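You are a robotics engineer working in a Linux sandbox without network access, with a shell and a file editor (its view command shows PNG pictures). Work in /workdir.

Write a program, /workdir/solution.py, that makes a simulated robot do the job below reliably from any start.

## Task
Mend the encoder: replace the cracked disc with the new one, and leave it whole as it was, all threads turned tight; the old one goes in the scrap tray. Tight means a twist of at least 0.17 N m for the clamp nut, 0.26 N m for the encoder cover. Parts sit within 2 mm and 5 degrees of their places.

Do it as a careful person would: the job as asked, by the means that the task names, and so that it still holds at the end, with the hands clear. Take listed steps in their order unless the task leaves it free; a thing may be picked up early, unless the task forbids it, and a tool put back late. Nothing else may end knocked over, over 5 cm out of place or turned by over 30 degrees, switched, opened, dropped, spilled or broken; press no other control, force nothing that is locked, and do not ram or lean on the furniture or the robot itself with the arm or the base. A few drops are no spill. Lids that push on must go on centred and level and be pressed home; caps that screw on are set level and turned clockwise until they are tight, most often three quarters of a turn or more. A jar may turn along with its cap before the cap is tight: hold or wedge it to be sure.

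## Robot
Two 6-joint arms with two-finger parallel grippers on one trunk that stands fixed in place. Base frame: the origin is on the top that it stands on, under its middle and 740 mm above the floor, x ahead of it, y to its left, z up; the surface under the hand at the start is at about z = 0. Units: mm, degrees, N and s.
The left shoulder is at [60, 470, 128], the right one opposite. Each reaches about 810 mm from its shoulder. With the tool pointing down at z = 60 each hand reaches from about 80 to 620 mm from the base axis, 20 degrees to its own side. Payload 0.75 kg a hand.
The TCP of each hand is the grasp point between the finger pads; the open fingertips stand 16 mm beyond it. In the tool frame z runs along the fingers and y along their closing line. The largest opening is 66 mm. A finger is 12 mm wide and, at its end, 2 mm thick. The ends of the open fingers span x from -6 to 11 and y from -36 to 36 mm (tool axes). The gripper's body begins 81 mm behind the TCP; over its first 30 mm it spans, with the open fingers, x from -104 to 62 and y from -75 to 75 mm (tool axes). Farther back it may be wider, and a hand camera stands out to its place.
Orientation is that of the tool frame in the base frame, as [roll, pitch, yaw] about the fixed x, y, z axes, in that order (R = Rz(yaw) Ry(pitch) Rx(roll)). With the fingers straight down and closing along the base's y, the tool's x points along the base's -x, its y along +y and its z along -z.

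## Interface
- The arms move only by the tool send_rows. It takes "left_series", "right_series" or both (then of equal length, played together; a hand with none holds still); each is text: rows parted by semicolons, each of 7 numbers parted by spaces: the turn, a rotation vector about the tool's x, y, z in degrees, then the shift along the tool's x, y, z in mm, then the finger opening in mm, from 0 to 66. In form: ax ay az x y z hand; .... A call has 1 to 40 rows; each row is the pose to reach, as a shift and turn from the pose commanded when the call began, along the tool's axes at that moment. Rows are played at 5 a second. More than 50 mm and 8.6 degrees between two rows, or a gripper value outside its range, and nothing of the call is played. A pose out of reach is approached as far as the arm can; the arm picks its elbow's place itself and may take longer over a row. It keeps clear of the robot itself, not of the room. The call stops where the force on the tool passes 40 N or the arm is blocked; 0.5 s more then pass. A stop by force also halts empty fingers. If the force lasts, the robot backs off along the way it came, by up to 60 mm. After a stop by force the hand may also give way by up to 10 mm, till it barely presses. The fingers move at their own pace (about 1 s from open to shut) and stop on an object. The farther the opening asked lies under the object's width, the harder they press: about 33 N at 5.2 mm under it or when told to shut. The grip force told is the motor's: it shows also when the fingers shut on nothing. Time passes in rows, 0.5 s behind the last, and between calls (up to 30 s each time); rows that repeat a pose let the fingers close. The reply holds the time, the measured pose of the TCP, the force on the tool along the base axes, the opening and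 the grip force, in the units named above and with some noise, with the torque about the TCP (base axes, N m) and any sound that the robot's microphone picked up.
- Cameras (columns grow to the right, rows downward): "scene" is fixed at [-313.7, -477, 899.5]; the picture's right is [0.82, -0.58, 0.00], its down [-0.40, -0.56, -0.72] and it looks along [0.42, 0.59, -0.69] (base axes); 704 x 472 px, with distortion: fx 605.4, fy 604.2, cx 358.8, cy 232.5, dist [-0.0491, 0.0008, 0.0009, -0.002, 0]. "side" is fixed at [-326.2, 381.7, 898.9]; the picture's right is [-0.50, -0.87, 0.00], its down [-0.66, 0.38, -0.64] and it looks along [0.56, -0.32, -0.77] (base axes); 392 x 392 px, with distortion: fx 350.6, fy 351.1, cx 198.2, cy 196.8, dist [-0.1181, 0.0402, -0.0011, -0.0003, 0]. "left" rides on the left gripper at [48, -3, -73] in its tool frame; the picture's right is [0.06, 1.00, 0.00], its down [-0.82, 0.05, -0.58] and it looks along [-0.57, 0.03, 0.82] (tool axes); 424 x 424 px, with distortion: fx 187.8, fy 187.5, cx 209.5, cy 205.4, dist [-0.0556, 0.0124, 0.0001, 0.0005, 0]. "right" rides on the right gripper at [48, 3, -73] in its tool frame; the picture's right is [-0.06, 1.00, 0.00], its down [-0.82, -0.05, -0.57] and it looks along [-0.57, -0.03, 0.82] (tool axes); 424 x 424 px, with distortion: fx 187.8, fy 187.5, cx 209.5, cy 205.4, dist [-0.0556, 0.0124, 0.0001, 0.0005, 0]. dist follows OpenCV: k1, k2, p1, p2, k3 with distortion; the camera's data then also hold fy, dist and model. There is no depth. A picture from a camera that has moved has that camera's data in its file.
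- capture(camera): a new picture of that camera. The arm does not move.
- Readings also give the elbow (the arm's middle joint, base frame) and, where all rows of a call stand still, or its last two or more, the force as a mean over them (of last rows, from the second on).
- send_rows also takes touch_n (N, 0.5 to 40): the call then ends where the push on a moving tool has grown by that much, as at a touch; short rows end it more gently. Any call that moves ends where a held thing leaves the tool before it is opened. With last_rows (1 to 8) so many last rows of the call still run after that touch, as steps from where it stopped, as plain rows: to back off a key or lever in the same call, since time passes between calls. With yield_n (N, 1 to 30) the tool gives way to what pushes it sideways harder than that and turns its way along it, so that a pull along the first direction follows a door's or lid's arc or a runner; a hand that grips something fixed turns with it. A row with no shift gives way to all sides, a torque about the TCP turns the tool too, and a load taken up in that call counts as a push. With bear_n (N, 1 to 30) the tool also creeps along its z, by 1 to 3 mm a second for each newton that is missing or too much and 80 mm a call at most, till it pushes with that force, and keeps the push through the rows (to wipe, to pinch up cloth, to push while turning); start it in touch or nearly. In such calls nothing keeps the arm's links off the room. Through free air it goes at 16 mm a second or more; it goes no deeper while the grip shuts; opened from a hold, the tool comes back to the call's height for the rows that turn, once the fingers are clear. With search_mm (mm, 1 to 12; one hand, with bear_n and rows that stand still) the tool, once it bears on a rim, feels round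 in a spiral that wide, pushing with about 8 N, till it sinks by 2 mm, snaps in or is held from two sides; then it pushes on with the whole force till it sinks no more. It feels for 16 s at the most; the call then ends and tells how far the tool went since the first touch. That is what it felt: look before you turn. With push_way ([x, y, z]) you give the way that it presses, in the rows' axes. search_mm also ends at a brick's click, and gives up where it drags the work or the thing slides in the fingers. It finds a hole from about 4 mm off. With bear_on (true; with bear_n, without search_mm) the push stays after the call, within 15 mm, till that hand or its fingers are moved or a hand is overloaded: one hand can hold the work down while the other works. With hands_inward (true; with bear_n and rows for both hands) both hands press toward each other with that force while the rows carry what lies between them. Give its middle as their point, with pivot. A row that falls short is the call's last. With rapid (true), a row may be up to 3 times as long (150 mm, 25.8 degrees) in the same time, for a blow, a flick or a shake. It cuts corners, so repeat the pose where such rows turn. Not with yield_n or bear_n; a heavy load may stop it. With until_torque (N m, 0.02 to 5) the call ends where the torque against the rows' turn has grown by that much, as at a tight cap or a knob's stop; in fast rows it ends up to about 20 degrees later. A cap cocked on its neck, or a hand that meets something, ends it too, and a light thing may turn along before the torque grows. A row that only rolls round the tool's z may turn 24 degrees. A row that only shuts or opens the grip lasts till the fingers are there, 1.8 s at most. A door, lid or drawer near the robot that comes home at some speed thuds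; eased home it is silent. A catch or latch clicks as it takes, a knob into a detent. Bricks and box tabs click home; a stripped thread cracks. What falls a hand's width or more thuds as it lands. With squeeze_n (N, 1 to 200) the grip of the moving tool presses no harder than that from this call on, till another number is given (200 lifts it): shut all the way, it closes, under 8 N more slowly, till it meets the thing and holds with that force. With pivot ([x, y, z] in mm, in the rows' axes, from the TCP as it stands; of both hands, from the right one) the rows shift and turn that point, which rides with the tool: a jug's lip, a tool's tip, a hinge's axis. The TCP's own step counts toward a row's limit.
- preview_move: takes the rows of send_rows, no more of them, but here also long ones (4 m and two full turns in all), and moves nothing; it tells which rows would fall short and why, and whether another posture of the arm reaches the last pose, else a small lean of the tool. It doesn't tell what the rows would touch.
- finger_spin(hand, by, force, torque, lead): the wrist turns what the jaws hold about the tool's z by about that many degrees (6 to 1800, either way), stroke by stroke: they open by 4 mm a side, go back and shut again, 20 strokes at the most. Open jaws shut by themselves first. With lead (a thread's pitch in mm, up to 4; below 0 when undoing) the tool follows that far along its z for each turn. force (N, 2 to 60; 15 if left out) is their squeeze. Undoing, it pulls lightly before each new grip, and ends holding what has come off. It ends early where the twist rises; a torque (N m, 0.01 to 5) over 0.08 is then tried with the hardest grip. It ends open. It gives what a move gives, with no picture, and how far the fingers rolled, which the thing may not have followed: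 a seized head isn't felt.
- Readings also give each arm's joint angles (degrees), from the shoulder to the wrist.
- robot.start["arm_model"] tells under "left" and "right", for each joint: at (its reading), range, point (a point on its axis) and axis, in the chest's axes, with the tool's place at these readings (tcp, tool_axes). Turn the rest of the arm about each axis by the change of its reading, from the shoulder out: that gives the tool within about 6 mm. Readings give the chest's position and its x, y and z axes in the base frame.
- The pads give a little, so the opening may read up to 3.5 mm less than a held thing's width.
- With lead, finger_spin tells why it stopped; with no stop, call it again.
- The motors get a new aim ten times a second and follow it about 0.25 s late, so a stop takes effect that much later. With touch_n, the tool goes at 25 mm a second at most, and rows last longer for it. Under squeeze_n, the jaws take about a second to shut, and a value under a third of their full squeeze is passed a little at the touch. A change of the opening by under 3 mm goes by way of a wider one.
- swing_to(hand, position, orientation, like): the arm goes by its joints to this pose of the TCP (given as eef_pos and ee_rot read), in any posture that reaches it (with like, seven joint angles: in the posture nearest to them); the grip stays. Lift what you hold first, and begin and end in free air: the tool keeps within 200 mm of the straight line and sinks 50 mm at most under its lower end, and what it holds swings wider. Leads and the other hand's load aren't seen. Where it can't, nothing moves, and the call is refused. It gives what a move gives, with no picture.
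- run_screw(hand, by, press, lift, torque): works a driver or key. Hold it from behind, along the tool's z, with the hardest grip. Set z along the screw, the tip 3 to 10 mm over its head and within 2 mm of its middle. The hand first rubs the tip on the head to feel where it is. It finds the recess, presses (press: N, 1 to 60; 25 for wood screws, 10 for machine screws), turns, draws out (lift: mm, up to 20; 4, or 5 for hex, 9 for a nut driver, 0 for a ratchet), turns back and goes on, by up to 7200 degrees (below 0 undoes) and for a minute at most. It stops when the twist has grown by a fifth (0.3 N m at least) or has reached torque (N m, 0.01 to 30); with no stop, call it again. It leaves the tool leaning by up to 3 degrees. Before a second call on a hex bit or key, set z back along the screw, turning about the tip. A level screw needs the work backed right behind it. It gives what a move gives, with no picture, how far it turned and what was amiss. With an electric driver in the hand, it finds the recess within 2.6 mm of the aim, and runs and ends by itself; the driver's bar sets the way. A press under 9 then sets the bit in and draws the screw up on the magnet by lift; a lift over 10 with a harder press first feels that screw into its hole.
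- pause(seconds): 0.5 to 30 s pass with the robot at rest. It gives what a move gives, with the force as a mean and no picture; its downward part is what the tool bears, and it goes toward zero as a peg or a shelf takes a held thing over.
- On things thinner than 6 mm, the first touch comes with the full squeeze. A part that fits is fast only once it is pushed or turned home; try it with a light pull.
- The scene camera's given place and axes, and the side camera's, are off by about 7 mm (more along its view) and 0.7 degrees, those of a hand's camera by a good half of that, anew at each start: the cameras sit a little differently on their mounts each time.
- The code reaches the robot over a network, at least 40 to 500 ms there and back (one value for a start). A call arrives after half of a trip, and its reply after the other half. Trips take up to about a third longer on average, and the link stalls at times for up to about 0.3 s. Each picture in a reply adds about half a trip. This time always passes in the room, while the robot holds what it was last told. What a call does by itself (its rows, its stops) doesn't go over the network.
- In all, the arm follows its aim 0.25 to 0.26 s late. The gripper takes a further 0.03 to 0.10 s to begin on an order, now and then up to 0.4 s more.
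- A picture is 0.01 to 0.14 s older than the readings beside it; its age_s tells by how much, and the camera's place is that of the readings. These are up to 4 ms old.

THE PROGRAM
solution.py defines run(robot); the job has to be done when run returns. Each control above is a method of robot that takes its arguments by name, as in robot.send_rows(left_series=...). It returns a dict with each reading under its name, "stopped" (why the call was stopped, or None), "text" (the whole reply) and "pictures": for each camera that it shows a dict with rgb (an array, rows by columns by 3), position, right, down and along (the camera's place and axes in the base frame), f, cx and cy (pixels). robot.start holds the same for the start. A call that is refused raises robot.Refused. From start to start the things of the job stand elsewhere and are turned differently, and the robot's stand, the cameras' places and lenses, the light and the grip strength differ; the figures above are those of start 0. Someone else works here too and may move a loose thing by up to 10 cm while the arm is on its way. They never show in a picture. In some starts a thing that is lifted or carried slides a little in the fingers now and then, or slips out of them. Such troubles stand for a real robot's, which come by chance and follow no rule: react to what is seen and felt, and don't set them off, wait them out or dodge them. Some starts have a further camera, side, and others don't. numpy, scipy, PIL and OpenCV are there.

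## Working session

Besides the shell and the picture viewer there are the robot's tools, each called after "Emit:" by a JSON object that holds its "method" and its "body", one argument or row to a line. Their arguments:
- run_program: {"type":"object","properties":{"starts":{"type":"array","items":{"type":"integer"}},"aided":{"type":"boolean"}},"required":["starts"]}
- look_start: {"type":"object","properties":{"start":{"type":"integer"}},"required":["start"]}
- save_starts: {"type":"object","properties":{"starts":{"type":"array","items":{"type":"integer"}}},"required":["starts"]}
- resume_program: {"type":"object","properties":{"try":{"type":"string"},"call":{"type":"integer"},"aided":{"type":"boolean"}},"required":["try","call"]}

Start 0 reads:
time: 0.0
left_eef_pos: [289.4, 386.3, 280.7]
left_ee_rot: [179.7, -0.9, 180.0]
left_contact_force: [1.3, 1.0, 0.5]
left_moment: [0.02, 0.01, 0.0]
left_gripper_width: 66.0
left_gripper_force: 0.0
left_joint angles: [20.0, -20.3, 0.0, 100.6, 0.0, 100.6, 19.9]
left_elbow: [14.9, 485.8, 430.0]
right_eef_pos: [300.4, -469.8, 323.9]
right_ee_rot: [-179.9, -1.0, -179.7]
right_contact_force: [-0.6, 0.4, 0.0]
right_moment: [-0.01, -0.03, -0.03]
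right_gripper_width: 66.0
right_gripper_force: 0.0
right_joint angles: [0.1, -19.0, 0.0, 91.1, -0.1, 109.0, -0.3]
right_elbow: [19.1, -470.0, 431.0]
chest position: [0.1, -0.0, 128.0]
chest axes: [[1.0, 0.0, 0.0], [0.0, 1.0, 0.0], [0.0, 0.0, 1.0]]
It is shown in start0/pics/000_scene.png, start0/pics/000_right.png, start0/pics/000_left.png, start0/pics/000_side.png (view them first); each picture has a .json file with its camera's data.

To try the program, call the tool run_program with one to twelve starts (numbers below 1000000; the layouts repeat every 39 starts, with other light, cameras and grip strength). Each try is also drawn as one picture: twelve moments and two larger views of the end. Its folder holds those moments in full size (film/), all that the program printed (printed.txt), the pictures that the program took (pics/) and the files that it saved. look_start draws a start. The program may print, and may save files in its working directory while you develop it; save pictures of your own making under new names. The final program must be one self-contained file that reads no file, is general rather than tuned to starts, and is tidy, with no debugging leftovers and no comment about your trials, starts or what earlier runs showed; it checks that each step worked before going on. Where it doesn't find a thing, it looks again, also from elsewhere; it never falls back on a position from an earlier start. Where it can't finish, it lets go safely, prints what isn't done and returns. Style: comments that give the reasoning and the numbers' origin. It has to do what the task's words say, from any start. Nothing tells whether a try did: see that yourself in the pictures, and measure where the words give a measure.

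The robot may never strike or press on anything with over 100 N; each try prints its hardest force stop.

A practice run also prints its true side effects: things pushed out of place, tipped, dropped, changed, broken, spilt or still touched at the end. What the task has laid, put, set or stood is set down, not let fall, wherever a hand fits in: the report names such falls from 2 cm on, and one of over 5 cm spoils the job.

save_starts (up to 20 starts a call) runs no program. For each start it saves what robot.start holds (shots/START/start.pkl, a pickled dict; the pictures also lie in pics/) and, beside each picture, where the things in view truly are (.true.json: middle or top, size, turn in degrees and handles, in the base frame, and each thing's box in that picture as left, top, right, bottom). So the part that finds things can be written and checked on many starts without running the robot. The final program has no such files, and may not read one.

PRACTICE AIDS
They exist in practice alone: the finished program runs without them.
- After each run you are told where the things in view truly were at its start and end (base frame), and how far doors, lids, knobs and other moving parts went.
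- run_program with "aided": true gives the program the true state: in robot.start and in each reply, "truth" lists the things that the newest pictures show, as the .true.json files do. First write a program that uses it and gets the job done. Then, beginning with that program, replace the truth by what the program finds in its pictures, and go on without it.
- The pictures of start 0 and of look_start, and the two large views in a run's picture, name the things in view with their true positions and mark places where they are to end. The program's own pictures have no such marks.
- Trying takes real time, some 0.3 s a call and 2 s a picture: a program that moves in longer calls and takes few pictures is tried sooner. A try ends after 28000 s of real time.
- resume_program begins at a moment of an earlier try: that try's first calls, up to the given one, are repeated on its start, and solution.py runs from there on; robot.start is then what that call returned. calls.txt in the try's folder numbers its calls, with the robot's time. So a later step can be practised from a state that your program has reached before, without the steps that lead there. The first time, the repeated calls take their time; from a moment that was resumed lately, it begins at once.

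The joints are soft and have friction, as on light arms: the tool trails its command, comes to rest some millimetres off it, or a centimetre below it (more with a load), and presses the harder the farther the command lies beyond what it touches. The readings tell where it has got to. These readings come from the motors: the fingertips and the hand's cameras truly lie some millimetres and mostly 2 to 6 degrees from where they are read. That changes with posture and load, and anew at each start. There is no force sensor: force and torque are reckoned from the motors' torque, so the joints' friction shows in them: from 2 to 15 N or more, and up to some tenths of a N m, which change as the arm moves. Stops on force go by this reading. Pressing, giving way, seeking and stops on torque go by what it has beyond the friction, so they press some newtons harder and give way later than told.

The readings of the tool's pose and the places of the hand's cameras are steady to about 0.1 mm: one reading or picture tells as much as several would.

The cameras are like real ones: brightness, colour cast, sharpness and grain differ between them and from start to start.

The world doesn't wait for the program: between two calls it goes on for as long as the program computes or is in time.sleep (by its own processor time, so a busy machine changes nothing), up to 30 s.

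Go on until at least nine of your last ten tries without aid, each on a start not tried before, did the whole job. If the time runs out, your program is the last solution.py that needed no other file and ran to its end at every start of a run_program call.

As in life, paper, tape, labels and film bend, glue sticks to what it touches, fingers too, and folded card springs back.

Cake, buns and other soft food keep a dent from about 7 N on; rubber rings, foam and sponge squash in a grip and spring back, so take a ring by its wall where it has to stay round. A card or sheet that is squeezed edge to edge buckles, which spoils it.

```bash
cd /workdir; ls -laR . | head -50; for f in start0/pics/*.json; do echo $f; cat $f; echo; done; nproc; python3 -V
```

```text
.:
total 16
drwxr-xr-x  4 agent agent 4096 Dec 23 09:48 .
drwxr-xr-x 22 root  root  4096 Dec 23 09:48 ..
drwxr-xr-x  2 agent agent 4096 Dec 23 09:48 pics
drwxr-xr-x  3 agent agent 4096 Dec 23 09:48 start0

./pics:
total 8
drwxr-xr-x 2 agent agent 4096 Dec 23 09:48 .
drwxr-xr-x 4 agent agent 4096 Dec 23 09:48 ..

./start0:
total 12
drwxr-xr-x 3 agent agent 4096 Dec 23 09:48 .
drwxr-xr-x 4 agent agent 4096 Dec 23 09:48 ..
drwxr-xr-x 2 agent agent 4096 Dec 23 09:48 pics

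./start0/pics:
total 1132
drwxr-xr-x 2 agent agent   4096 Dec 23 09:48 .
drwxr-xr-x 3 agent agent   4096 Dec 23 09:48 ..
-rw-r--r-- 1 agent agent    273 Jan  1  1970 000_left.json
-rw-r--r-- 1 agent agent 221170 Jan  1  1970 000_left.png
-rw-r--r-- 1 agent agent    276 Jan  1  1970 000_right.json
-rw-r--r-- 1 agent agent 256807 Jan  1  1970 000_right.png
-rw-r--r-- 1 agent agent    273 Jan  1  1970 000_scene.json
-rw-r--r-- 1 agent agent 425454 Jan  1  1970 000_scene.png
-rw-r--r-- 1 agent agent    276 Jan  1  1970 000_side.json
-rw-r--r-- 1 agent agent 225909 Jan  1  1970 000_side.png
start0/pics/000_left.json
{"position": [242.4, 382.5, 354.0], "right": [-0.0612, 0.9981, 0.0063], "down": [0.8261, 0.0472, 0.5615], "along": [0.5601, 0.0396, -0.8274], "f": 187.8, "cx": 209.5, "cy": 205.4, "fy": 187.5, "dist": [-0.0556, 0.0124, 0.0001, 0.0005, 0], "model": "radial", "age_s": 0.021}
start0/pics/000_right.json
{"position": [253.2, -468.0, 397.7], "right": [0.0528, 0.9986, -0.0026], "down": [0.8277, -0.0424, 0.5596], "along": [0.5588, -0.0316, -0.8288], "f": 187.8, "cx": 209.5, "cy": 205.4, "fy": 187.5, "dist": [-0.0556, 0.0124, 0.0001, 0.0005, 0], "model": "radial", "age_s": 0.039}
start0/pics/000_scene.json
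{"position": [-313.7, -477.0, 899.5], "right": [0.8157, -0.5785, 0.0], "down": [-0.3991, -0.5628, -0.7238], "along": [0.4187, 0.5904, -0.69], "f": 605.4, "cx": 358.8, "cy": 232.5, "fy": 604.2, "dist": [-0.0491, 0.0008, 0.0009, -0.002, 0], "model": "radial", "age_s": 0.106}
start0/pics/000_side.json
{"position": [-326.2, 381.7, 898.9], "right": [-0.5015, -0.8651, 0.0], "down": [-0.6637, 0.3848, -0.6415], "along": [0.555, -0.3217, -0.7672], "f": 350.6, "cx": 198.2, "cy": 196.8, "fy": 351.1, "dist": [-0.1181, 0.0402, -0.0011, -0.0003, 0], "model": "radial", "age_s": 0.094}
2
Python 3.13.15
```

View /workdir/start0/pics/000_scene.png

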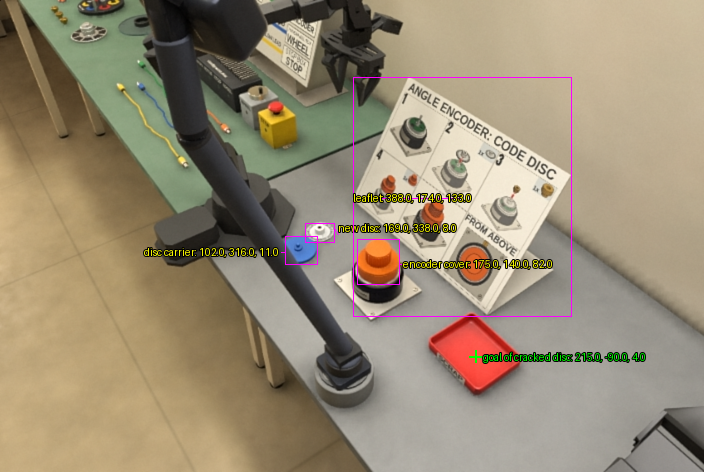

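View /workdir/start0/pics/000_right.png

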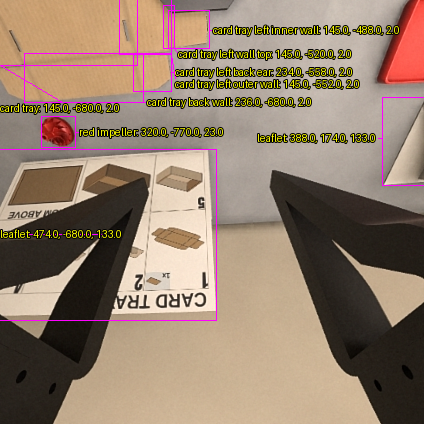

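View /workdir/start0/pics/000_left.png

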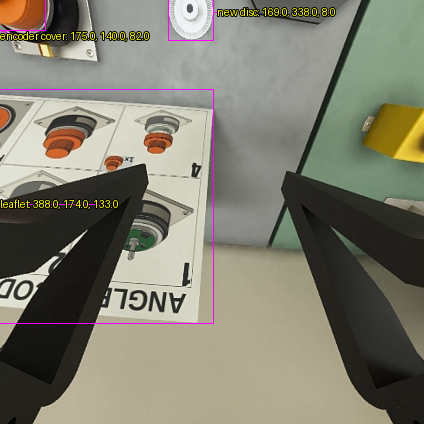

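View /workdir/start0/pics/000_side.png

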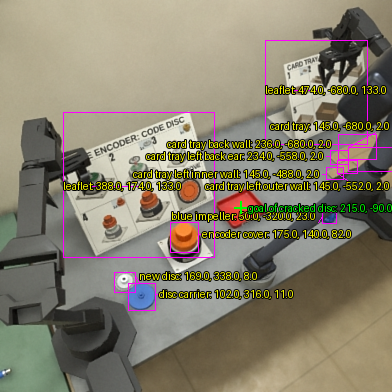

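Emit:
{"method": "save_starts", "body": {
  "starts": [0,1,2,3,4,5,6,7,8,9,10,11,12,13,14,15,16,17,18,19]
}}

```text
shots/0: start.pkl, pics/000_scene.true.json, pics/000_right.true.json, pics/000_left.true.json, pics/000_side.true.json
shots/1: start.pkl, pics/000_scene.true.json, pics/000_right.true.json, pics/000_left.true.json, pics/000_side.true.json
shots/2: start.pkl, pics/000_scene.true.json, pics/000_right.true.json, pics/000_left.true.json, pics/000_side.true.json
shots/3: start.pkl, pics/000_scene.true.json, pics/000_right.true.json, pics/000_left.true.json, pics/000_side.true.json
shots/4: start.pkl, pics/000_scene.true.json, pics/000_right.true.json, pics/000_left.true.json, pics/000_side.true.json
shots/5: start.pkl, pics/000_scene.true.json, pics/000_right.true.json, pics/000_left.true.json, pics/000_side.true.json
shots/6: start.pkl, pics/000_scene.true.json, pics/000_right.true.json, pics/000_left.true.json, pics/000_side.true.json
shots/7: start.pkl, pics/000_scene.true.json, pics/000_right.true.json, pics/000_left.true.json, pics/000_side.true.json
shots/8: start.pkl, pics/000_scene.true.json, pics/000_right.true.json, pics/000_left.true.json, pics/000_side.true.json
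shots/9: start.pkl, pics/000_scene.true.json, pics/000_right.true.json, pics/000_left.true.json, pics/000_side.true.json
shots/10: start.pkl, pics/000_scene.true.json, pics/000_right.true.json, pics/000_left.true.json, pics/000_side.true.json
shots/11: start.pkl, pics/000_scene.true.json, pics/000_right.true.json, pics/000_left.true.json, pics/000_side.true.json
shots/12: start.pkl, pics/000_scene.true.json, pics/000_right.true.json, pics/000_left.true.json, pics/000_side.true.json
shots/13: start.pkl, pics/000_scene.true.json, pics/000_right.true.json, pics/000_left.true.json, pics/000_side.true.json
shots/14: start.pkl, pics/000_scene.true.json, pics/000_right.true.json, pics/000_left.true.json, pics/000_side.true.json
shots/15: start.pkl, pics/000_scene.true.json, pics/000_right.true.json, pics/000_left.true.json, pics/000_side.true.json
shots/16: start.pkl, pics/000_scene.true.json, pics/000_right.true.json, pics/000_left.true.json, pics/000_side.true.json
shots/17: start.pkl, pics/000_scene.true.json, pics/000_right.true.json, pics/000_left.true.json, pics/000_side.true.json
shots/18: start.pkl, pics/000_scene.true.json, pics/000_right.true.json, pics/000_left.true.json, pics/000_side.true.json
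shots/19: start.pkl, pics/000_scene.true.json, pics/000_right.true.json, pics/000_left.true.json, pics/000_side.true.json
```

Emit:
{"method": "look_start", "body": {
  "start": 1
}}

```text
time: 0.0
left_eef_pos: [325.6, 263.2, 251.5]
left_ee_rot: [179.3, -0.9, 179.9]
left_contact_force: [1.0, -0.4, -0.2]
left_moment: [0.01, -0.04, 0.0]
left_gripper_width: 66.1
left_gripper_force: 0.1
left_joint angles: [37.9, -3.4, 0.0, 89.6, 0.0, 95.0, 37.7]
left_elbow: [93.2, 445.0, 430.9]
right_eef_pos: [300.4, -470.1, 324.4]
right_ee_rot: [-179.9, -0.9, -179.7]
right_contact_force: [0.3, 0.4, -0.2]
right_moment: [0.02, -0.03, 0.01]
right_gripper_width: 66.1
right_gripper_force: 0.1
right_joint angles: [0.1, -19.0, 0.0, 91.0, -0.1, 109.0, -0.3]
right_elbow: [17.9, -470.1, 431.1]
chest position: [-0.0, -0.1, 127.8]
chest axes: [[1.0, 0.0, 0.0], [0.0, 1.0, 0.0], [0.0, 0.0, 1.0]]
pictures: runs/002_start1/pics/000_scene.png, runs/002_start1/pics/000_right.png, runs/002_start1/pics/000_left.png, runs/002_start1/pics/000_side.png
```

Emit:
{"method": "save_starts", "body": {
  "starts": [20,21,22,23,24,25,26,27,28,29,30,31,32,33,34,35,36,37,38]
}}

```text
shots/20: start.pkl, pics/000_scene.true.json, pics/000_right.true.json, pics/000_left.true.json, pics/000_side.true.json
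shots/21: start.pkl, pics/000_scene.true.json, pics/000_right.true.json, pics/000_left.true.json, pics/000_side.true.json
shots/22: start.pkl, pics/000_scene.true.json, pics/000_right.true.json, pics/000_left.true.json, pics/000_side.true.json
shots/23: start.pkl, pics/000_scene.true.json, pics/000_right.true.json, pics/000_left.true.json, pics/000_side.true.json
shots/24: start.pkl, pics/000_scene.true.json, pics/000_right.true.json, pics/000_left.true.json, pics/000_side.true.json
shots/25: start.pkl, pics/000_scene.true.json, pics/000_right.true.json, pics/000_left.true.json, pics/000_side.true.json
shots/26: start.pkl, pics/000_scene.true.json, pics/000_right.true.json, pics/000_left.true.json, pics/000_side.true.json
shots/27: start.pkl, pics/000_scene.true.json, pics/000_right.true.json, pics/000_left.true.json, pics/000_side.true.json
shots/28: start.pkl, pics/000_scene.true.json, pics/000_right.true.json, pics/000_left.true.json, pics/000_side.true.json
shots/29: start.pkl, pics/000_scene.true.json, pics/000_right.true.json, pics/000_left.true.json, pics/000_side.true.json
shots/30: start.pkl, pics/000_scene.true.json, pics/000_right.true.json, pics/000_left.true.json, pics/000_side.true.json
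shots/31: start.pkl, pics/000_scene.true.json, pics/000_right.true.json, pics/000_left.true.json, pics/000_side.true.json
shots/32: start.pkl, pics/000_scene.true.json, pics/000_right.true.json, pics/000_left.true.json, pics/000_side.true.json
shots/33: start.pkl, pics/000_scene.true.json, pics/000_right.true.json, pics/000_left.true.json, pics/000_side.true.json
shots/34: start.pkl, pics/000_scene.true.json, pics/000_right.true.json, pics/000_left.true.json, pics/000_side.true.json
shots/35: start.pkl, pics/000_scene.true.json, pics/000_right.true.json, pics/000_left.true.json, pics/000_side.true.json
shots/36: start.pkl, pics/000_scene.true.json, pics/000_right.true.json, pics/000_left.true.json, pics/000_side.true.json
shots/37: start.pkl, pics/000_scene.true.json, pics/000_right.true.json, pics/000_left.true.json, pics/000_side.true.json
shots/38: start.pkl, pics/000_scene.true.json, pics/000_right.true.json, pics/000_left.true.json, pics/000_side.true.json
```

```bash
cd /workdir; ls -R shots/0; for f in shots/0/pics/*.true.json; do echo $f; cat $f; echo; done; python3 -c "
import pickle
d=pickle.load(open('shots/0/start.pkl','rb'))
for k,v in d.items():
    if k=='pictures':
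        for c,p in v.items(): print(c,{a:(b if a!='rgb' else b.shape) for a,b in p.items()})
    else: print(k,repr(v))
"
```

```text
shots/0:
pics
start.pkl

shots/0/pics:
000_left.json
000_left.png
000_left.true.json
000_right.json
000_right.png
000_right.true.json
000_scene.json
000_scene.png
000_scene.true.json
000_side.json
000_side.png
000_side.true.json
shots/0/pics/000_left.true.json
{"time_s": 0.0, "things": [{"name": "new disc", "centre": [169.0, 338.0, 8.0], "size": [60.0, 60.0, 16.0], "yaw": -102.0, "tilt": 0, "foot_top_z": [0.0, 16.0], "box": [168, -15, 213, 40]}, {"name": "encoder cover", "centre": [175.0, 140.0, 82.0], "size": [79.0, 79.0, 56.0], "yaw": -90.0, "tilt": 0, "foot_top_z": [54.0, 110.0], "box": [-12, -16, 45, 30]}, {"name": "encoder scrap", "top": [215.0, -90.0, 4.0], "size": [124.0, 104.0], "yaw": -90.0}, {"name": "leaflet", "centre": [388.0, 174.0, 133.0], "size": [420.0, 193.0, 265.0], "yaw": -88.0, "tilt": 0, "foot_top_z": [0.0, 265.0], "box": [-10, 89, 213, 323]}, {"name": "disc carrier", "centre": [102.0, 316.0, 11.0], "size": [76.0, 76.0, 22.0], "yaw": -82.0, "tilt": 0, "foot_top_z": [0.0, 22.0]}, {"name": "card tray left back ear", "centre": [234.0, -558.0, 2.0], "handles": [[230.0, -536.0, 2.0]], "moves": "turns", "axis": [1.0, 0.0, 0.0], "pivot": [236.0, -585.0, 2.0], "now": 0.0, "shut_open": [90.0, 0.0]}, {"name": "card tray left inner wall", "centre": [145.0, -488.0, 2.0], "handles": [[145.0, -468.0, 2.0]], "moves": "turns", "axis": [1.0, 0.0, 0.0], "pivot": [145.0, -517.0, 2.0], "now": 0.0, "shut_open": [90.0, 0.0]}, {"name": "card tray left wall top", "centre": [145.0, -520.0, 2.0], "moves": "turns", "axis": [1.0, 0.0, 0.0], "pivot": [145.0, -524.0, 2.0], "now": 0.0, "shut_open": [90.0, 0.0]}, {"name": "leaflet", "centre": [474.0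, -680.0, 133.0], "size": [420.0, 193.0, 265.0], "yaw": -90.0, "tilt": 0, "foot_top_z": [0.0, 265.0]}, {"name": "card tray left outer wall", "centre": [145.0, -552.0, 2.0], "moves": "turns", "axis": [1.0, 0.0, 0.0], "pivot": [145.0, -582.0, 2.0], "now": 0.0, "shut_open": [90.0, 0.0]}, {"name": "card tray back wall", "centre": [236.0, -680.0, 2.0], "moves": "turns", "axis": [0.0, -1.0, 0.0], "pivot": [206.0, -680.0, 2.0], "now": 0.0, "shut_open": [90.0, 0.0]}, {"name": "card tray", "centre": [145.0, -680.0, 2.0], "size": [196.0, 123.0, 3.0], "yaw": -90.0, "tilt": 0, "foot_top_z": [0.0, 3.0]}, {"name": "blue impeller", "centre": [50.0, -320.0, 23.0], "size": [56.0, 56.0, 47.0], "yaw": -79.0, "tilt": 0, "foot_top_z": [0.0, 47.0]}, {"name": "red impeller", "centre": [320.0, -770.0, 23.0], "size": [56.0, 56.0, 47.0], "yaw": -90.0, "tilt": 0, "foot_top_z": [0.0, 47.0]}]}
shots/0/pics/000_right.true.json
{"time_s": 0.0, "things": [{"name": "new disc", "centre": [169.0, 338.0, 8.0], "size": [60.0, 60.0, 16.0], "yaw": -102.0, "tilt": 0, "foot_top_z": [0.0, 16.0]}, {"name": "encoder cover", "centre": [175.0, 140.0, 82.0], "size": [79.0, 79.0, 56.0], "yaw": -90.0, "tilt": 0, "foot_top_z": [54.0, 110.0]}, {"name": "encoder scrap", "top": [215.0, -90.0, 4.0], "size": [124.0, 104.0], "yaw": -90.0}, {"name": "leaflet", "centre": [388.0, 174.0, 133.0], "size": [420.0, 193.0, 265.0], "yaw": -88.0, "tilt": 0, "foot_top_z": [0.0, 265.0], "box": [382, 97, 431, 185]}, {"name": "disc carrier", "centre": [102.0, 316.0, 11.0], "size": [76.0, 76.0, 22.0], "yaw": -82.0, "tilt": 0, "foot_top_z": [0.0, 22.0]}, {"name": "card tray left back ear", "centre": [234.0, -558.0, 2.0], "handles": [[230.0, -536.0, 2.0]], "moves": "turns", "axis": [1.0, 0.0, 0.0], "pivot": [236.0, -585.0, 2.0], "now": 0.0, "shut_open":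 [90.0, 0.0], "box": [133, 53, 171, 91]}, {"name": "card tray left inner wall", "centre": [145.0, -488.0, 2.0], "handles": [[145.0, -468.0, 2.0]], "moves": "turns", "axis": [1.0, 0.0, 0.0], "pivot": [145.0, -517.0, 2.0], "now": 0.0, "shut_open": [90.0, 0.0], "box": [168, 10, 209, 48]}, {"name": "card tray left wall top", "centre": [145.0, -520.0, 2.0], "moves": "turns", "axis": [1.0, 0.0, 0.0], "pivot": [145.0, -524.0, 2.0], "now": 0.0, "shut_open": [90.0, 0.0], "box": [163, 5, 174, 48]}, {"name": "leaflet", "centre": [474.0, -680.0, 133.0], "size": [420.0, 193.0, 265.0], "yaw": -90.0, "tilt": 0, "foot_top_z": [0.0, 265.0], "box": [-11, 149, 216, 320]}, {"name": "card tray left outer wall", "centre": [145.0, -552.0, 2.0], "moves": "turns", "axis": [1.0, 0.0, 0.0], "pivot": [145.0, -582.0, 2.0], "now": 0.0, "shut_open": [90.0, 0.0], "box": [119, -15, 171, 54]}, {"name": "card tray back wall", "centre": [236.0, -680.0, 2.0], "moves": "turns", "axis": [0.0, -1.0, 0.0], "pivot": [206.0, -680.0, 2.0], "now": 0.0, "shut_open": [90.0, 0.0], "box": [24, 53, 143, 102]}, {"name": "card tray", "centre": [145.0, -680.0, 2.0], "size": [196.0, 123.0, 3.0], "yaw": -90.0, "tilt": 0, "foot_top_z": [0.0, 3.0], "box": [-12, -16, 137, 65]}, {"name": "blue impeller", "centre": [50.0, -320.0, 23.0], "size": [56.0, 56.0, 47.0], "yaw": -79.0, "tilt": 0, "foot_top_z": [0.0, 47.0]}, {"name": "red impeller", "centre": [320.0, -770.0, 23.0], "size": [56.0, 56.0, 47.0], "yaw": -90.0, "tilt": 0, "foot_top_z": [0.0, 47.0], "box": [41, 116, 75, 147]}]}
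shots/0/pics/000_scene.true.json
{"time_s": 0.0, "things": [{"name": "new disc", "centre": [169.0, 338.0, 8.0], "size": [60.0, 60.0, 16.0], "yaw": -102.0, "tilt": 0, "foot_top_z": [0.0, 16.0], "box": [305, 223, 334, 242]}, {"name": "encoder cover", "centre": [175.0, 140.0, 82.0], "size": [79.0, 79.0, 56.0], "yaw": -90.0, "tilt": 0, "foot_top_z": [54.0, 110.0], "box": [357, 239, 399, 284]}, {"name": "encoder scrap", "top": [215.0, -90.0, 4.0], "size": [124.0, 104.0], "yaw": -90.0}, {"name": "leaflet", "centre": [388.0, 174.0, 133.0], "size": [420.0, 193.0, 265.0], "yaw": -88.0, "tilt": 0, "foot_top_z": [0.0, 265.0], "box": [353, 77, 571, 316]}, {"name": "disc carrier", "centre": [102.0, 316.0, 11.0], "size": [76.0, 76.0, 22.0], "yaw": -82.0, "tilt": 0, "foot_top_z": [0.0, 22.0], "box": [285, 236, 317, 264]}, {"name": "card tray left back ear", "centre": [234.0, -558.0, 2.0], "handles": [[230.0, -536.0, 2.0]], "moves": "turns", "axis": [1.0, 0.0, 0.0], "pivot": [236.0, -585.0, 2.0], "now": 0.0, "shut_open": [90.0, 0.0]}, {"name": "card tray left inner wall", "centre": [145.0, -488.0, 2.0], "handles": [[145.0, -468.0, 2.0]], "moves": "turns", "axis": [1.0, 0.0, 0.0], "pivot": [145.0, -517.0, 2.0], "now": 0.0, "shut_open": [90.0, 0.0]}, {"name": "card tray left wall top", "centre": [145.0, -520.0, 2.0], "moves": "turns", "axis": [1.0, 0.0, 0.0], "pivot": [145.0, -524.0, 2.0], "now": 0.0, "shut_open": [90.0, 0.0]}, {"name": "leaflet", "centre": [474.0, -680.0, 133.0], "size": [420.0, 193.0, 265.0], "yaw": -90.0, "tilt": 0, "foot_top_z": [0.0, 265.0]}, {"name": "card tray left outer wall", "centre": [145.0, -552.0, 2.0], "moves": "turns", "axis": [1.0, 0.0, 0.0], "pivot": [145.0, -582.0, 2.0], "now": 0.0, "shut_open": [90.0, 0.0]}, {"name": "card tray back wall", "centre": [236.0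, -680.0, 2.0], "moves": "turns", "axis": [0.0, -1.0, 0.0], "pivot": [206.0, -680.0, 2.0], "now": 0.0, "shut_open": [90.0, 0.0]}, {"name": "card tray", "centre": [145.0, -680.0, 2.0], "size": [196.0, 123.0, 3.0], "yaw": -90.0, "tilt": 0, "foot_top_z": [0.0, 3.0]}, {"name": "blue impeller", "centre": [50.0, -320.0, 23.0], "size": [56.0, 56.0, 47.0], "yaw": -79.0, "tilt": 0, "foot_top_z": [0.0, 47.0]}, {"name": "red impeller", "centre": [320.0, -770.0, 23.0], "size": [56.0, 56.0, 47.0], "yaw": -90.0, "tilt": 0, "foot_top_z": [0.0, 47.0]}]}
shots/0/pics/000_side.true.json
{"time_s": 0.0, "things": [{"name": "new disc", "centre": [169.0, 338.0, 8.0], "size": [60.0, 60.0, 16.0], "yaw": -102.0, "tilt": 0, "foot_top_z": [0.0, 16.0], "box": [114, 272, 135, 292]}, {"name": "encoder cover", "centre": [175.0, 140.0, 82.0], "size": [79.0, 79.0, 56.0], "yaw": -90.0, "tilt": 0, "foot_top_z": [54.0, 110.0], "box": [170, 222, 198, 252]}, {"name": "encoder scrap", "top": [215.0, -90.0, 4.0], "size": [124.0, 104.0], "yaw": -90.0}, {"name": "leaflet", "centre": [388.0, 174.0, 133.0], "size": [420.0, 193.0, 265.0], "yaw": -88.0, "tilt": 0, "foot_top_z": [0.0, 265.0], "box": [63, 112, 214, 257]}, {"name": "disc carrier", "centre": [102.0, 316.0, 11.0], "size": [76.0, 76.0, 22.0], "yaw": -82.0, "tilt": 0, "foot_top_z": [0.0, 22.0], "box": [128, 283, 155, 310]}, {"name": "card tray left back ear", "centre": [234.0, -558.0, 2.0], "handles": [[230.0, -536.0, 2.0]], "moves": "turns", "axis": [1.0, 0.0, 0.0], "pivot": [236.0, -585.0, 2.0], "now": 0.0, "shut_open": [90.0, 0.0], "box": [330, 150, 348, 164]}, {"name": "card tray left inner wall", "centre": [145.0, -488.0, 2.0], "handles": [[145.0, -468.0, 2.0]], "moves": "turns", "axis": [1.0, 0.0, 0.0], "pivot": [145.0, -517.0, 2.0], "now": 0.0, "shut_open":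 [90.0, 0.0], "box": [326, 167, 343, 179]}, {"name": "card tray left wall top", "centre": [145.0, -520.0, 2.0], "moves": "turns", "axis": [1.0, 0.0, 0.0], "pivot": [145.0, -524.0, 2.0], "now": 0.0, "shut_open": [90.0, 0.0]}, {"name": "leaflet", "centre": [474.0, -680.0, 133.0], "size": [420.0, 193.0, 265.0], "yaw": -90.0, "tilt": 0, "foot_top_z": [0.0, 265.0], "box": [265, 40, 367, 144]}, {"name": "card tray left outer wall", "centre": [145.0, -552.0, 2.0], "moves": "turns", "axis": [1.0, 0.0, 0.0], "pivot": [145.0, -582.0, 2.0], "now": 0.0, "shut_open": [90.0, 0.0], "box": [337, 160, 357, 173]}, {"name": "card tray back wall", "centre": [236.0, -680.0, 2.0], "moves": "turns", "axis": [0.0, -1.0, 0.0], "pivot": [206.0, -680.0, 2.0], "now": 0.0, "shut_open": [90.0, 0.0], "box": [338, 134, 376, 159]}, {"name": "card tray", "centre": [145.0, -680.0, 2.0], "size": [196.0, 123.0, 3.0], "yaw": -90.0, "tilt": 0, "foot_top_z": [0.0, 3.0], "box": [348, 147, 403, 171]}, {"name": "blue impeller", "centre": [50.0, -320.0, 23.0], "size": [56.0, 56.0, 47.0], "yaw": -79.0, "tilt": 0, "foot_top_z": [0.0, 47.0], "box": [322, 212, 336, 223]}, {"name": "red impeller", "centre": [320.0, -770.0, 23.0], "size": [56.0, 56.0, 47.0], "yaw": -90.0, "tilt": 0, "foot_top_z": [0.0, 47.0]}]}
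stopped None
text 'time: 0.0\nleft_eef_pos: [289.4, 386.3, 280.7]\nleft_ee_rot: [179.7, -0.9, 180.0]\nleft_contact_force: [1.3, 1.0, 0.5]\nleft_moment: [0.02, 0.01, 0.0]\nleft_gripper_width: 66.0\nleft_gripper_force: 0.0\nleft_joint angles: [20.0, -20.3, 0.0, 100.6, 0.0, 100.6, 19.9]\nleft_elbow: [14.9, 485.8, 430.0]\nright_eef_pos: [300.4, -469.8, 323.9]\nright_ee_rot: [-179.9, -1.0, -179.7]\nright_contact_force: [-0.6, 0.4, 0.0]\nright_moment: [-0.01, -0.03, -0.03]\nright_gripper_width: 66.0\nright_gripper_force: 0.0\nright_joint angles: [0.1, -19.0, 0.0, 91.1, -0.1, 109.0, -0.3]\nright_elbow: [19.1, -470.0, 431.0]\nchest position: [0.1, -0.0, 128.0]\nchest axes: [[1.0, 0.0, 0.0], [0.0, 1.0, 0.0], [0.0, 0.0, 1.0]]'
time 0.0
left_eef_pos [289.4, 386.3, 280.7]
left_ee_rot [179.7, -0.9, 180.0]
left_contact_force [1.3, 1.0, 0.5]
left_moment [0.02, 0.01, 0.0]
left_gripper_width 66.0
left_gripper_force 0.0
left_joint angles [20.0, -20.3, 0.0, 100.6, 0.0, 100.6, 19.9]
left_elbow [14.9, 485.8, 430.0]
right_eef_pos [300.4, -469.8, 323.9]
right_ee_rot [-179.9, -1.0, -179.7]
right_contact_force [-0.6, 0.4, 0.0]
right_moment [-0.01, -0.03, -0.03]
right_gripper_width 66.0
right_gripper_force 0.0
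right_joint angles [0.1, -19.0, 0.0, 91.1, -0.1, 109.0, -0.3]
right_elbow [19.1, -470.0, 431.0]
chest position [0.1, -0.0, 128.0]
chest axes [[1.0, 0.0, 0.0], [0.0, 1.0, 0.0], [0.0, 0.0, 1.0]]
scene {'position': array([-313.7, -477. ,  899.5]), 'right': array([ 0.8157, -0.5785,  0.    ]), 'down': array([-0.3991, -0.5628, -0.7238]), 'along': array([ 0.4187,  0.5904, -0.69  ]), 'f': 605.4, 'cx': 358.8, 'cy': 232.5, 'fy': 604.2, 'dist': array([-0.0491,  0.0008,  0.0009, -0.002 ,  0.    ]), 'model': 'radial', 'age_s': 0.106, 'rgb': (472, 704, 3)}
right {'position': array([ 253.2, -468. ,  397.7]), 'right': array([ 0.0528,  0.9986, -0.0026]), 'down': array([ 0.8277, -0.0424,  0.5596]), 'along': array([ 0.5588, -0.0316, -0.8288]), 'f': 187.8, 'cx': 209.5, 'cy': 205.4, 'fy': 187.5, 'dist': array([-0.0556,  0.0124,  0.0001,  0.0005,  0.    ]), 'model': 'radial', 'age_s': 0.039, 'rgb': (424, 424, 3)}
left {'position': array([242.4, 382.5, 354. ]), 'right': array([-0.0612,  0.9981,  0.0063]), 'down': array([0.8261, 0.0472, 0.5615]), 'along': array([ 0.5601,  0.0396, -0.8274]), 'f': 187.8, 'cx': 209.5, 'cy': 205.4, 'fy': 187.5, 'dist': array([-0.0556,  0.0124,  0.0001,  0.0005,  0.    ]), 'model': 'radial', 'age_s': 0.021, 'rgb': (424, 424, 3)}
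side {'position': array([-326.2,  381.7,  898.9]), 'right': array([-0.5015, -0.8651,  0.    ]), 'down': array([-0.6637,  0.3848, -0.6415]), 'along': array([ 0.555 , -0.3217, -0.7672]), 'f': 350.6, 'cx': 198.2, 'cy': 196.8, 'fy': 351.1, 'dist': array([-0.1181,  0.0402, -0.0011, -0.0003,  0.    ]), 'model': 'radial', 'age_s': 0.094, 'rgb': (392, 392, 3)}
arm_model {'left': {'at': [20.0, -20.29, 0.0, 100.64, 0.02, 100.63, 19.94], 'range': [[-175.0, 175.0], [-104.0, 70.0], [0.0, 0.0], [2.0, 178.0], [-175.0, 175.0], [-105.0, 126.0], [-175.0, 175.0]], 'point': [[60.0, 470.0, -48.0], [60.0, 470.0, 0.0], [60.0, 470.0, 0.0], [14.7, 486.5, 302.1], [200.0, 419.0, 335.6], [292.7, 385.3, 352.4], [291.0, 385.9, 247.6]], 'axis': [[0.0, 0.0, -1.0], [0.3421, 0.9397, 0.0], [0.0, 0.0, 0.0], [0.3421, 0.9397, 0.0], [-0.9264, 0.3373, -0.1676], [0.3421, 0.9397, -0.0003], [0.0162, -0.0056, 0.9999]], 'slides': [False, False, False, False, False, False, False], 'tcp': [289.5, 386.4, 152.6], 'tool_axes': [[-0.9999, 0.0004, 0.0154], [0.0005, 1.0, 0.0056], [-0.0154, 0.0056, -0.9999]]}, 'right': {'at': [0.09, -19.02, 0.0, 91.05, -0.09, 109.03, -0.26], 'range': [[-175.0, 175.0], [-104.0, 70.0], [0.0, 0.0], [2.0, 178.0], [-175.0, 175.0], [-105.0, 126.0], [-175.0, 175.0]], 'point': [[60.0, -470.0, -48.0], [60.0, -470.0, 0.0], [60.0, -470.0, 0.0], [18.5, -470.1, 303.1], [208.8, -469.8, 364.8], [303.9, -469.6, 395.6], [302.0, -469.8, 290.9]], 'axis': [[0.0, 0.0, 1.0], [-0.0016, 1.0, 0.0], [0.0, 0.0, 0.0], [-0.0016, 1.0, 0.0], [0.9512, 0.0016, 0.3086], [-0.0012, 1.0, -0.0015], [-0.0184, -0.0015, -0.9998]], 'slides': [False, False, False, False, False, False, False], 'tcp': [300.3, -469.9, 195.9], 'tool_axes': [[-0.9998, -0.0049, 0.0176], [-0.0049, 1.0, -0.0014], [-0.0176, -0.0015, -0.9998]]}}
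```

```bash
cd /workdir; cat > /tmp/ov.py <<'E'
import pickle,json,numpy as np
from PIL import Image
for s in range(39):
    d=pickle.load(open(f'shots/{s}/start.pkl','rb'))
    t=json.load(open(f'shots/{s}/pics/000_scene.true.json'))['things']
    o=[]
    for x in t:
        if x['name'] in('new disc','encoder cover','encoder scrap','disc carrier') or (x['name']=='leaflet' and x['centre'][1]>-400):
            o.append(f"{x['name'][-7:]} {[int(v) for v in x.get('centre',x.get('top'))]} {int(x['yaw'])}")
    print(s,list(d['pictures']),[int(v) for v in d['left_eef_pos']],'|'.join(o))
    print('     others:',[(x['name'],[int(v) for v in x.get('centre',x.get('top'))][:2]) for x in t if x['name'] not in('new disc','encoder cover','encoder scrap','disc carrier','leaflet') and 'card tray' not in x['name']], d['pictures']['scene']['position'], d['pictures']['scene']['rgb'].shape,d['pictures']['left']['rgb'].shape, d['right_eef_pos'], d['chest position'])
E
python3 /tmp/ov.py
```

```text
0 ['scene', 'right', 'left', 'side'] [289, 386, 280] ew disc [169, 338, 8] -102|r cover [175, 140, 82] -90|r scrap [215, -90, 4] -90|leaflet [388, 174, 133] -88|carrier [102, 316, 11] -82
     others: [('blue impeller', [50, -320]), ('red impeller', [320, -770])] [-313.7 -477.   899.5] (472, 704, 3) (424, 424, 3) [300.4, -469.8, 323.9] [0.1, -0.0, 128.0]
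1 ['scene', 'right', 'left', 'side'] [325, 263, 251] ew disc [222, 56, 13] -78|r cover [175, 140, 82] -90|r scrap [215, -90, 4] -90|leaflet [439, 228, 133] -98|carrier [145, 340, 11] -90
     others: [('blue impeller', [50, -320]), ('red impeller', [320, -770]), ('scrap tray', [215, -90])] [-445.  -624.8  658.9] (472, 704, 3) (424, 424, 3) [300.4, -470.1, 324.4] [-0.0, -0.1, 127.8]
2 ['scene', 'right', 'left', 'side'] [305, 329, 356] ew disc [273, 198, 8] -74|r cover [175, 140, 82] -90|r scrap [215, -90, 4] -90|carrier [145, 340, 11] -90|leaflet [438, 61, 133] -86
     others: [('blue impeller', [50, -320]), ('red impeller', [320, -770])] [-186.9  359.5  925.7] (472, 704, 3) (424, 424, 3) [300.4, -469.3, 324.0] [0.2, 0.1, 127.9]
3 ['scene', 'right', 'left', 'side'] [376, 319, 251] ew disc [271, 126, 8] 97|r cover [175, 140, 82] -90|r scrap [215, -90, 4] -90|leaflet [445, 139, 133] -85|carrier [145, 340, 11] -90
     others: [('scrap tray', [215, -90])] [-192.2 -383.9  710.7] (472, 704, 3) (424, 424, 3) [287.6, -16.2, 249.3] [0.1, 0.1, 128.1]
4 ['scene', 'right', 'left', 'side'] [372, 386, 277] ew disc [189, 416, 8] -88|r cover [175, 140, 82] -90|r scrap [215, -90, 4] -90|carrier [145, 340, 11] -90|leaflet [431, 12, 133] -102
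     others: [('blue impeller', [50, -320]), ('red impeller', [320, -770])] [-354.4 -515.6  828.1] (472, 704, 3) (424, 424, 3) [300.4, -470.2, 324.0] [-0.1, -0.1, 128.1]
5 ['scene', 'right', 'left', 'side'] [258, 329, 371] ew disc [115, 226, 15] 73|r cover [175, 140, 82] -90|r scrap [215, -90, 4] -90|leaflet [382, 221, 133] -83|carrier [56, 242, 11] -111
     others: [('blue impeller', [50, -320]), ('red impeller', [320, -770])] [-324.6  404.7  889. ] (472, 704, 3) (424, 424, 3) [300.7, -469.8, 324.3] [-0.0, -0.0, 128.0]
6 ['scene', 'right', 'left', 'side'] [366, 459, 309] ew disc [190, 371, 17] 167|r cover [175, 140, 82] -90|r scrap [215, -90, 4] -90|carrier [217, 393, 11] -64|leaflet [401, 87, 133] -95
     others: [('blue impeller', [50, -320]), ('red impeller', [320, -770])] [-361.5 -428.   906.7] (472, 704, 3) (424, 424, 3) [300.7, -469.0, 324.3] [0.1, -0.1, 128.0]
7 ['scene', 'right', 'left', 'side'] [313, 445, 341] ew disc [232, 418, 8] -12|r cover [175, 190, 82] -90|r scrap [215, -40, 4] -90|leaflet [430, 284, 133] -84|carrier [145, 390, 11] -90
     others: [('red impeller', [320, -720]), ('blue impeller', [50, -270])] [-173.  -704.7  771.6] (472, 704, 3) (424, 424, 3) [300.4, -469.9, 323.9] [-0.1, 0.3, 128.1]
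8 ['scene', 'right', 'left', 'side'] [404, 419, 276] ew disc [59, 242, 8] -97|r cover [125, 140, 82] -90|r scrap [165, -90, 4] -90|leaflet [299, 249, 133] -90|carrier [95, 340, 11] -90
     others: [('red impeller', [270, -770])] [-201.3  700.4  785.8] (472, 704, 3) (424, 424, 3) [300.5, -469.9, 324.2] [0.0, 0.1, 128.0]
9 ['scene', 'right', 'left', 'side'] [283, 341, 334] ew disc [-6, 344, 8] 3|r cover [175, 140, 82] -90|r scrap [215, -90, 4] -90|leaflet [417, 233, 133] -102|carrier [69, 358, 11] -58
     others: [('blue impeller', [50, -320]), ('red impeller', [320, -770])] [-406.5  709.1 1221.9] (472, 704, 3) (424, 424, 3) [300.3, -469.7, 324.0] [0.0, 0.2, 127.7]
10 ['scene', 'right', 'left', 'side'] [327, 436, 274] ew disc [40, 339, 14] 69|r cover [175, 140, 82] -90|r scrap [215, -90, 4] -90|carrier [38, 287, 11] -87|leaflet [418, 55, 133] -90
     others: [('blue impeller', [50, -320]), ('red impeller', [320, -770])] [-360.5 -657.7  801.6] (472, 704, 3) (424, 424, 3) [300.4, -469.8, 324.1] [0.0, -0.0, 127.9]
11 ['scene', 'right', 'left', 'side'] [350, 409, 294] ew disc [195, 267, 13] -113|r cover [175, 140, 82] -90|r scrap [215, -90, 4] -90|leaflet [400, 257, 133] -82|carrier [149, 304, 11] -94
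     others: [('blue impeller', [50, -320]), ('red impeller', [320, -770])] [-283.1 -584.8  832. ] (472, 704, 3) (424, 424, 3) [300.4, -470.1, 324.2] [-0.2, 0.0, 127.9]
12 ['scene', 'right', 'left', 'side'] [310, 388, 284] ew disc [209, 324, 17] -72|r cover [175, 140, 82] -90|r scrap [215, -90, 4] -90|carrier [244, 324, 11] -98|leaflet [422, 73, 133] -95
     others: [('blue impeller', [50, -320]), ('red impeller', [320, -770])] [-246.4 -421.8  947.4] (472, 704, 3) (424, 424, 3) [300.4, -469.5, 324.0] [-0.3, 0.0, 128.0]
13 ['scene', 'right', 'left', 'side'] [288, 421, 316] ew disc [173, 290, 12] 76|r cover [175, 140, 82] -90|r scrap [215, -90, 4] -90|leaflet [458, 267, 133] -92|carrier [149, 347, 11] -74
     others: [('blue impeller', [50, -320]), ('red impeller', [320, -770])] [-566.9  802.9  931.9] (472, 704, 3) (424, 424, 3) [300.2, -469.9, 324.2] [0.0, -0.0, 128.0]
14 ['scene', 'right', 'left', 'side'] [278, 314, 334] ew disc [208, 423, 12] -165|r cover [175, 140, 82] -90|r scrap [215, -90, 4] -90|leaflet [382, 250, 133] -88|carrier [196, 362, 11] -69
     others: [('blue impeller', [50, -320]), ('red impeller', [320, -770])] [-193.9 -585.1  900.5] (472, 704, 3) (424, 424, 3) [300.5, -470.3, 324.5] [-0.1, -0.0, 128.0]
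15 ['scene', 'right', 'left', 'side'] [299, 412, 363] ew disc [226, 253, 8] 87|r cover [175, 140, 82] -90|r scrap [215, -90, 4] -90|leaflet [407, 229, 133] -90|carrier [145, 340, 11] -90
     others: [('blue impeller', [50, -320]), ('red impeller', [320, -770])] [-574.6 -862.4  911.8] (472, 704, 3) (424, 424, 3) [300.3, -469.4, 323.9] [-0.1, 0.1, 127.8]
16 ['scene', 'right', 'left', 'side'] [327, 350, 314] ew disc [136, 240, 8] -38|r cover [175, 140, 82] -90|r scrap [215, -90, 4] -90|leaflet [393, 252, 133] -97|carrier [145, 340, 11] -90
     others: [('blue impeller', [50, -320]), ('red impeller', [320, -770])] [ -976.  -1011.9  1071. ] (472, 704, 3) (424, 424, 3) [300.1, -469.0, 324.1] [-0.0, -0.0, 128.1]
17 ['scene', 'right', 'left', 'side'] [292, 411, 324] ew disc [52, 277, 8] 129|r cover [75, 140, 82] -90|r scrap [115, -90, 4] -90|leaflet [359, 238, 133] -91
     others: [('red impeller', [220, -770])] [-309.9  520.   904.5] (472, 704, 3) (424, 424, 3) [300.2, -469.7, 324.2] [0.0, -0.1, 128.1]
18 ['scene', 'right', 'left', 'side'] [276, 315, 364] ew disc [57, 274, 8] 57|r cover [175, 140, 82] -90|r scrap [215, -90, 4] -90|carrier [145, 340, 11] -90|leaflet [438, 91, 133] -81
     others: [('blue impeller', [50, -320]), ('red impeller', [320, -770])] [-495.5  386.7 1216.4] (472, 704, 3) (424, 424, 3) [300.2, -469.7, 324.2] [0.1, 0.2, 128.0]
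19 ['scene', 'right', 'left', 'side'] [303, 361, 300] ew disc [137, 314, 12] 123|r cover [175, 190, 82] -90|r scrap [215, -40, 4] -90|leaflet [434, 109, 133] -87|carrier [78, 338, 11] -102
     others: [('red impeller', [320, -720]), ('blue impeller', [50, -270])] [-211.7  499.6  848.1] (472, 704, 3) (424, 424, 3) [300.7, -469.9, 324.3] [0.1, -0.1, 128.0]
20 ['scene', 'right', 'left', 'side'] [273, 224, 333] ew disc [149, 53, 12] 88|r cover [175, 140, 82] -90|r scrap [215, -90, 4] -90|leaflet [451, 191, 133] -81|carrier [145, 340, 11] -90
     others: [('blue impeller', [50, -320]), ('red impeller', [320, -770])] [-407.9  420.1  735.8] (472, 704, 3) (424, 424, 3) [300.4, -469.7, 324.3] [-0.0, -0.0, 128.1]
21 ['scene', 'right', 'left', 'side'] [284, 308, 354] ew disc [239, 373, 8] 170|r cover [175, 140, 82] -90|r scrap [215, -90, 4] -90|leaflet [447, 158, 133] -81|carrier [145, 340, 11] -90
     others: [('blue impeller', [50, -320]), ('red impeller', [320, -770])] [-386.   338.   856.3] (472, 704, 3) (424, 424, 3) [300.4, -470.3, 324.0] [0.1, -0.1, 128.0]
22 ['scene', 'right', 'left', 'side'] [279, 415, 351] ew disc [4, 218, 12] -111|r cover [175, 140, 82] -90|r scrap [215, -90, 4] -90|leaflet [408, 95, 133] -83
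     others: [('blue impeller', [50, -320]), ('red impeller', [320, -770])] [-668.1  598.9 1120.1] (472, 704, 3) (424, 424, 3) [300.2, -469.9, 323.9] [0.0, 0.1, 128.1]
23 ['scene', 'right', 'left', 'side'] [286, 306, 351] ew disc [217, 354, 8] 1|r cover [175, 140, 82] -90|r scrap [215, -90, 4] -90|leaflet [407, 101, 133] -84|carrier [145, 340, 11] -90
     others: [('blue impeller', [50, -320]), ('red impeller', [320, -770])] [-225.8  382.2  937.2] (472, 704, 3) (424, 424, 3) [300.1, -469.6, 324.0] [-0.1, 0.0, 128.1]
24 ['scene', 'right', 'left', 'side'] [258, 397, 380] ew disc [54, 242, 8] -157|r cover [175, 140, 82] -90|r scrap [215, -90, 4] -90|carrier [145, 340, 11] -90|leaflet [446, 131, 133] -86
     others: [('red impeller', [320, -770])] [-186.7 -545.2  951.8] (472, 704, 3) (424, 424, 3) [300.1, -470.1, 323.9] [-0.1, -0.1, 128.0]
25 ['scene', 'right', 'left', 'side'] [258, 394, 333] ew disc [211, 259, 8] 69|r cover [175, 140, 82] -90|r scrap [215, -90, 4] -90|carrier [137, 292, 11] -60
     others: [('blue impeller', [50, -320]), ('red impeller', [320, -770])] [-297.7  310.6  921.9] (472, 704, 3) (424, 424, 3) [300.3, -470.4, 323.9] [0.1, 0.1, 128.0]
26 ['scene', 'right', 'left', 'side'] [296, 443, 274] ew disc [71, 300, 8] -180|r cover [175, 140, 82] -90|r scrap [215, -90, 4] -90|carrier [145, 340, 11] -90
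     others: [('blue impeller', [50, -320]), ('red impeller', [320, -770]), ('blue plug', [80, 708])] [-265.5 -629.9  868.9] (472, 704, 3) (424, 424, 3) [300.3, -469.6, 323.9] [-0.1, 0.2, 128.0]
27 ['scene', 'right', 'left', 'side'] [340, 459, 331] ew disc [178, 253, 8] -159|r cover [125, 140, 82] -90|r scrap [165, -90, 4] -90|carrier [95, 340, 11] -90
     others: [('red impeller', [270, -770])] [-240.   667.3  818.9] (472, 704, 3) (424, 424, 3) [300.0, -469.8, 323.9] [-0.0, -0.1, 128.2]
28 ['scene', 'right', 'left', 'side'] [404, 418, 251] ew disc [145, 46, 8] -30|r cover [175, 140, 82] -90|r scrap [215, -90, 4] -90|leaflet [429, 151, 133] -78|carrier [145, 340, 11] -90
     others: [('blue impeller', [50, -320]), ('red impeller', [320, -770])] [ -48.6 -665.   884.1] (472, 704, 3) (424, 424, 3) [300.5, -469.8, 323.8] [-0.1, -0.0, 128.0]
29 ['scene', 'right', 'left', 'side'] [320, 459, 284] ew disc [11, 138, 8] 29|r cover [175, 140, 82] -90|r scrap [215, -90, 4] -90|leaflet [434, 275, 133] -84
     others: [('blue impeller', [50, -320]), ('red impeller', [320, -770]), ('blue plug', [80, 708])] [-434.4 -662.7  737.2] (472, 704, 3) (424, 424, 3) [300.2, -469.4, 324.1] [-0.1, 0.0, 128.1]
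30 ['scene', 'right', 'left', 'side'] [359, 378, 308] ew disc [133, 244, 8] -52|r cover [175, 140, 82] -90|r scrap [215, -90, 4] -90|leaflet [383, 230, 133] -91|carrier [207, 288, 11] -111
     others: [('blue impeller', [50, -320]), ('red impeller', [320, -770])] [-234.8 -569.   898.8] (472, 704, 3) (424, 424, 3) [300.4, -470.4, 324.3] [0.0, -0.0, 128.1]
31 ['scene', 'right', 'left', 'side'] [290, 203, 299] ew disc [217, 50, 12] 61|r cover [175, 140, 82] -90|r scrap [215, -90, 4] -90|leaflet [416, 21, 133] -96|carrier [145, 340, 11] -90
     others: [('scrap tray', [215, -90])] [-219.7  480.2  662. ] (472, 704, 3) (424, 424, 3) [346.2, -62.2, 249.2] [-0.1, -0.1, 127.9]
32 ['scene', 'right', 'left', 'side'] [281, 357, 321] ew disc [117, 305, 8] 166|r cover [125, 140, 82] -90|r scrap [165, -90, 4] -90|leaflet [393, 152, 133] -93|carrier [180, 341, 11] -118
     others: [('red impeller', [270, -770])] [-374.6  612.1 1188.9] (472, 704, 3) (424, 424, 3) [300.5, -470.4, 324.2] [0.0, -0.0, 127.8]
33 ['scene', 'right', 'left', 'side'] [355, 310, 251] ew disc [157, 57, 13] 55|r cover [175, 140, 82] -90|r scrap [215, -90, 4] -90|leaflet [456, 186, 133] -93|carrier [145, 340, 11] -90
     others: [('scrap tray', [215, -90]), ('blue impeller', [50, -320])] [-187.2 -496.7  659. ] (472, 704, 3) (424, 424, 3) [285.3, -35.3, 249.1] [-0.0, -0.1, 128.0]
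34 ['scene', 'right', 'left', 'side'] [304, 414, 344] ew disc [181, 391, 8] -8|r cover [125, 140, 82] -90|r scrap [165, -90, 4] -90|leaflet [390, 184, 133] -81|carrier [95, 340, 11] -90
     others: [('red impeller', [270, -770])] [-397.7 -696.8  648.5] (472, 704, 3) (424, 424, 3) [300.4, -468.8, 323.9] [0.0, 0.1, 127.9]
35 ['scene', 'right', 'left', 'side'] [276, 221, 295] ew disc [260, 88, 13] 140|r cover [175, 140, 82] -90|r scrap [215, -90, 4] -90|leaflet [443, 226, 133] -88|carrier [145, 340, 11] -90
     others: [('blue impeller', [50, -320]), ('red impeller', [320, -770]), ('scrap tray', [215, -90])] [-369.1  636.3 1161. ] (472, 704, 3) (424, 424, 3) [300.4, -469.7, 323.9] [0.0, 0.0, 127.9]
36 ['scene', 'right', 'left', 'side'] [351, 368, 277] ew disc [70, 215, 8] 147|r cover [175, 140, 82] -90|r scrap [215, -90, 4] -90|leaflet [383, 89, 133] -90|carrier [145, 340, 11] -90
     others: [('blue impeller', [50, -320]), ('red impeller', [320, -770])] [-494.   520.   676.6] (472, 704, 3) (424, 424, 3) [300.5, -469.7, 324.4] [-0.0, 0.0, 127.8]
37 ['scene', 'right', 'left', 'side'] [324, 500, 313] ew disc [231, 348, 8] 4|r cover [175, 140, 82] -90|r scrap [215, -90, 4] -90|carrier [145, 340, 11] -90
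     others: [('blue impeller', [50, -320]), ('red impeller', [320, -770]), ('blue plug', [80, 708])] [-390.5 -514.   807. ] (472, 704, 3) (424, 424, 3) [300.3, -470.0, 324.0] [-0.1, 0.0, 128.0]
38 ['scene', 'right', 'left', 'side'] [379, 460, 312] ew disc [206, 369, 13] 88|r cover [175, 140, 82] -90|r scrap [215, -90, 4] -90|leaflet [411, 263, 133] -101|carrier [199, 308, 11] -84
     others: [('blue impeller', [50, -320]), ('red impeller', [320, -770])] [-985.8 -896.7 1131.5] (472, 704, 3) (424, 424, 3) [300.3, -470.1, 323.8] [-0.1, -0.3, 128.0]
```

```bash
cd /workdir; python3 -c "
import pickle,numpy as np
from PIL import Image
d=pickle.load(open('shots/0/start.pkl','rb'))
im=Image.fromarray(d['pictures']['scene']['rgb']).crop((270,60,600,410)).resize((1320,1400),Image.LANCZOS); im.save('/tmp/a.png')
ims=[Image.fromarray(pickle.load(open(f'shots/{s}/start.pkl','rb'))['pictures']['scene']['rgb']) for s in range(1,10)]
W=Image.new('RGB',(704*3,472*3))
for i,m in enumerate(ims): W.paste(m,(i%3*704,i//3*472))
W.save('/tmp/b.png')
"
```

```text
(no output)
```

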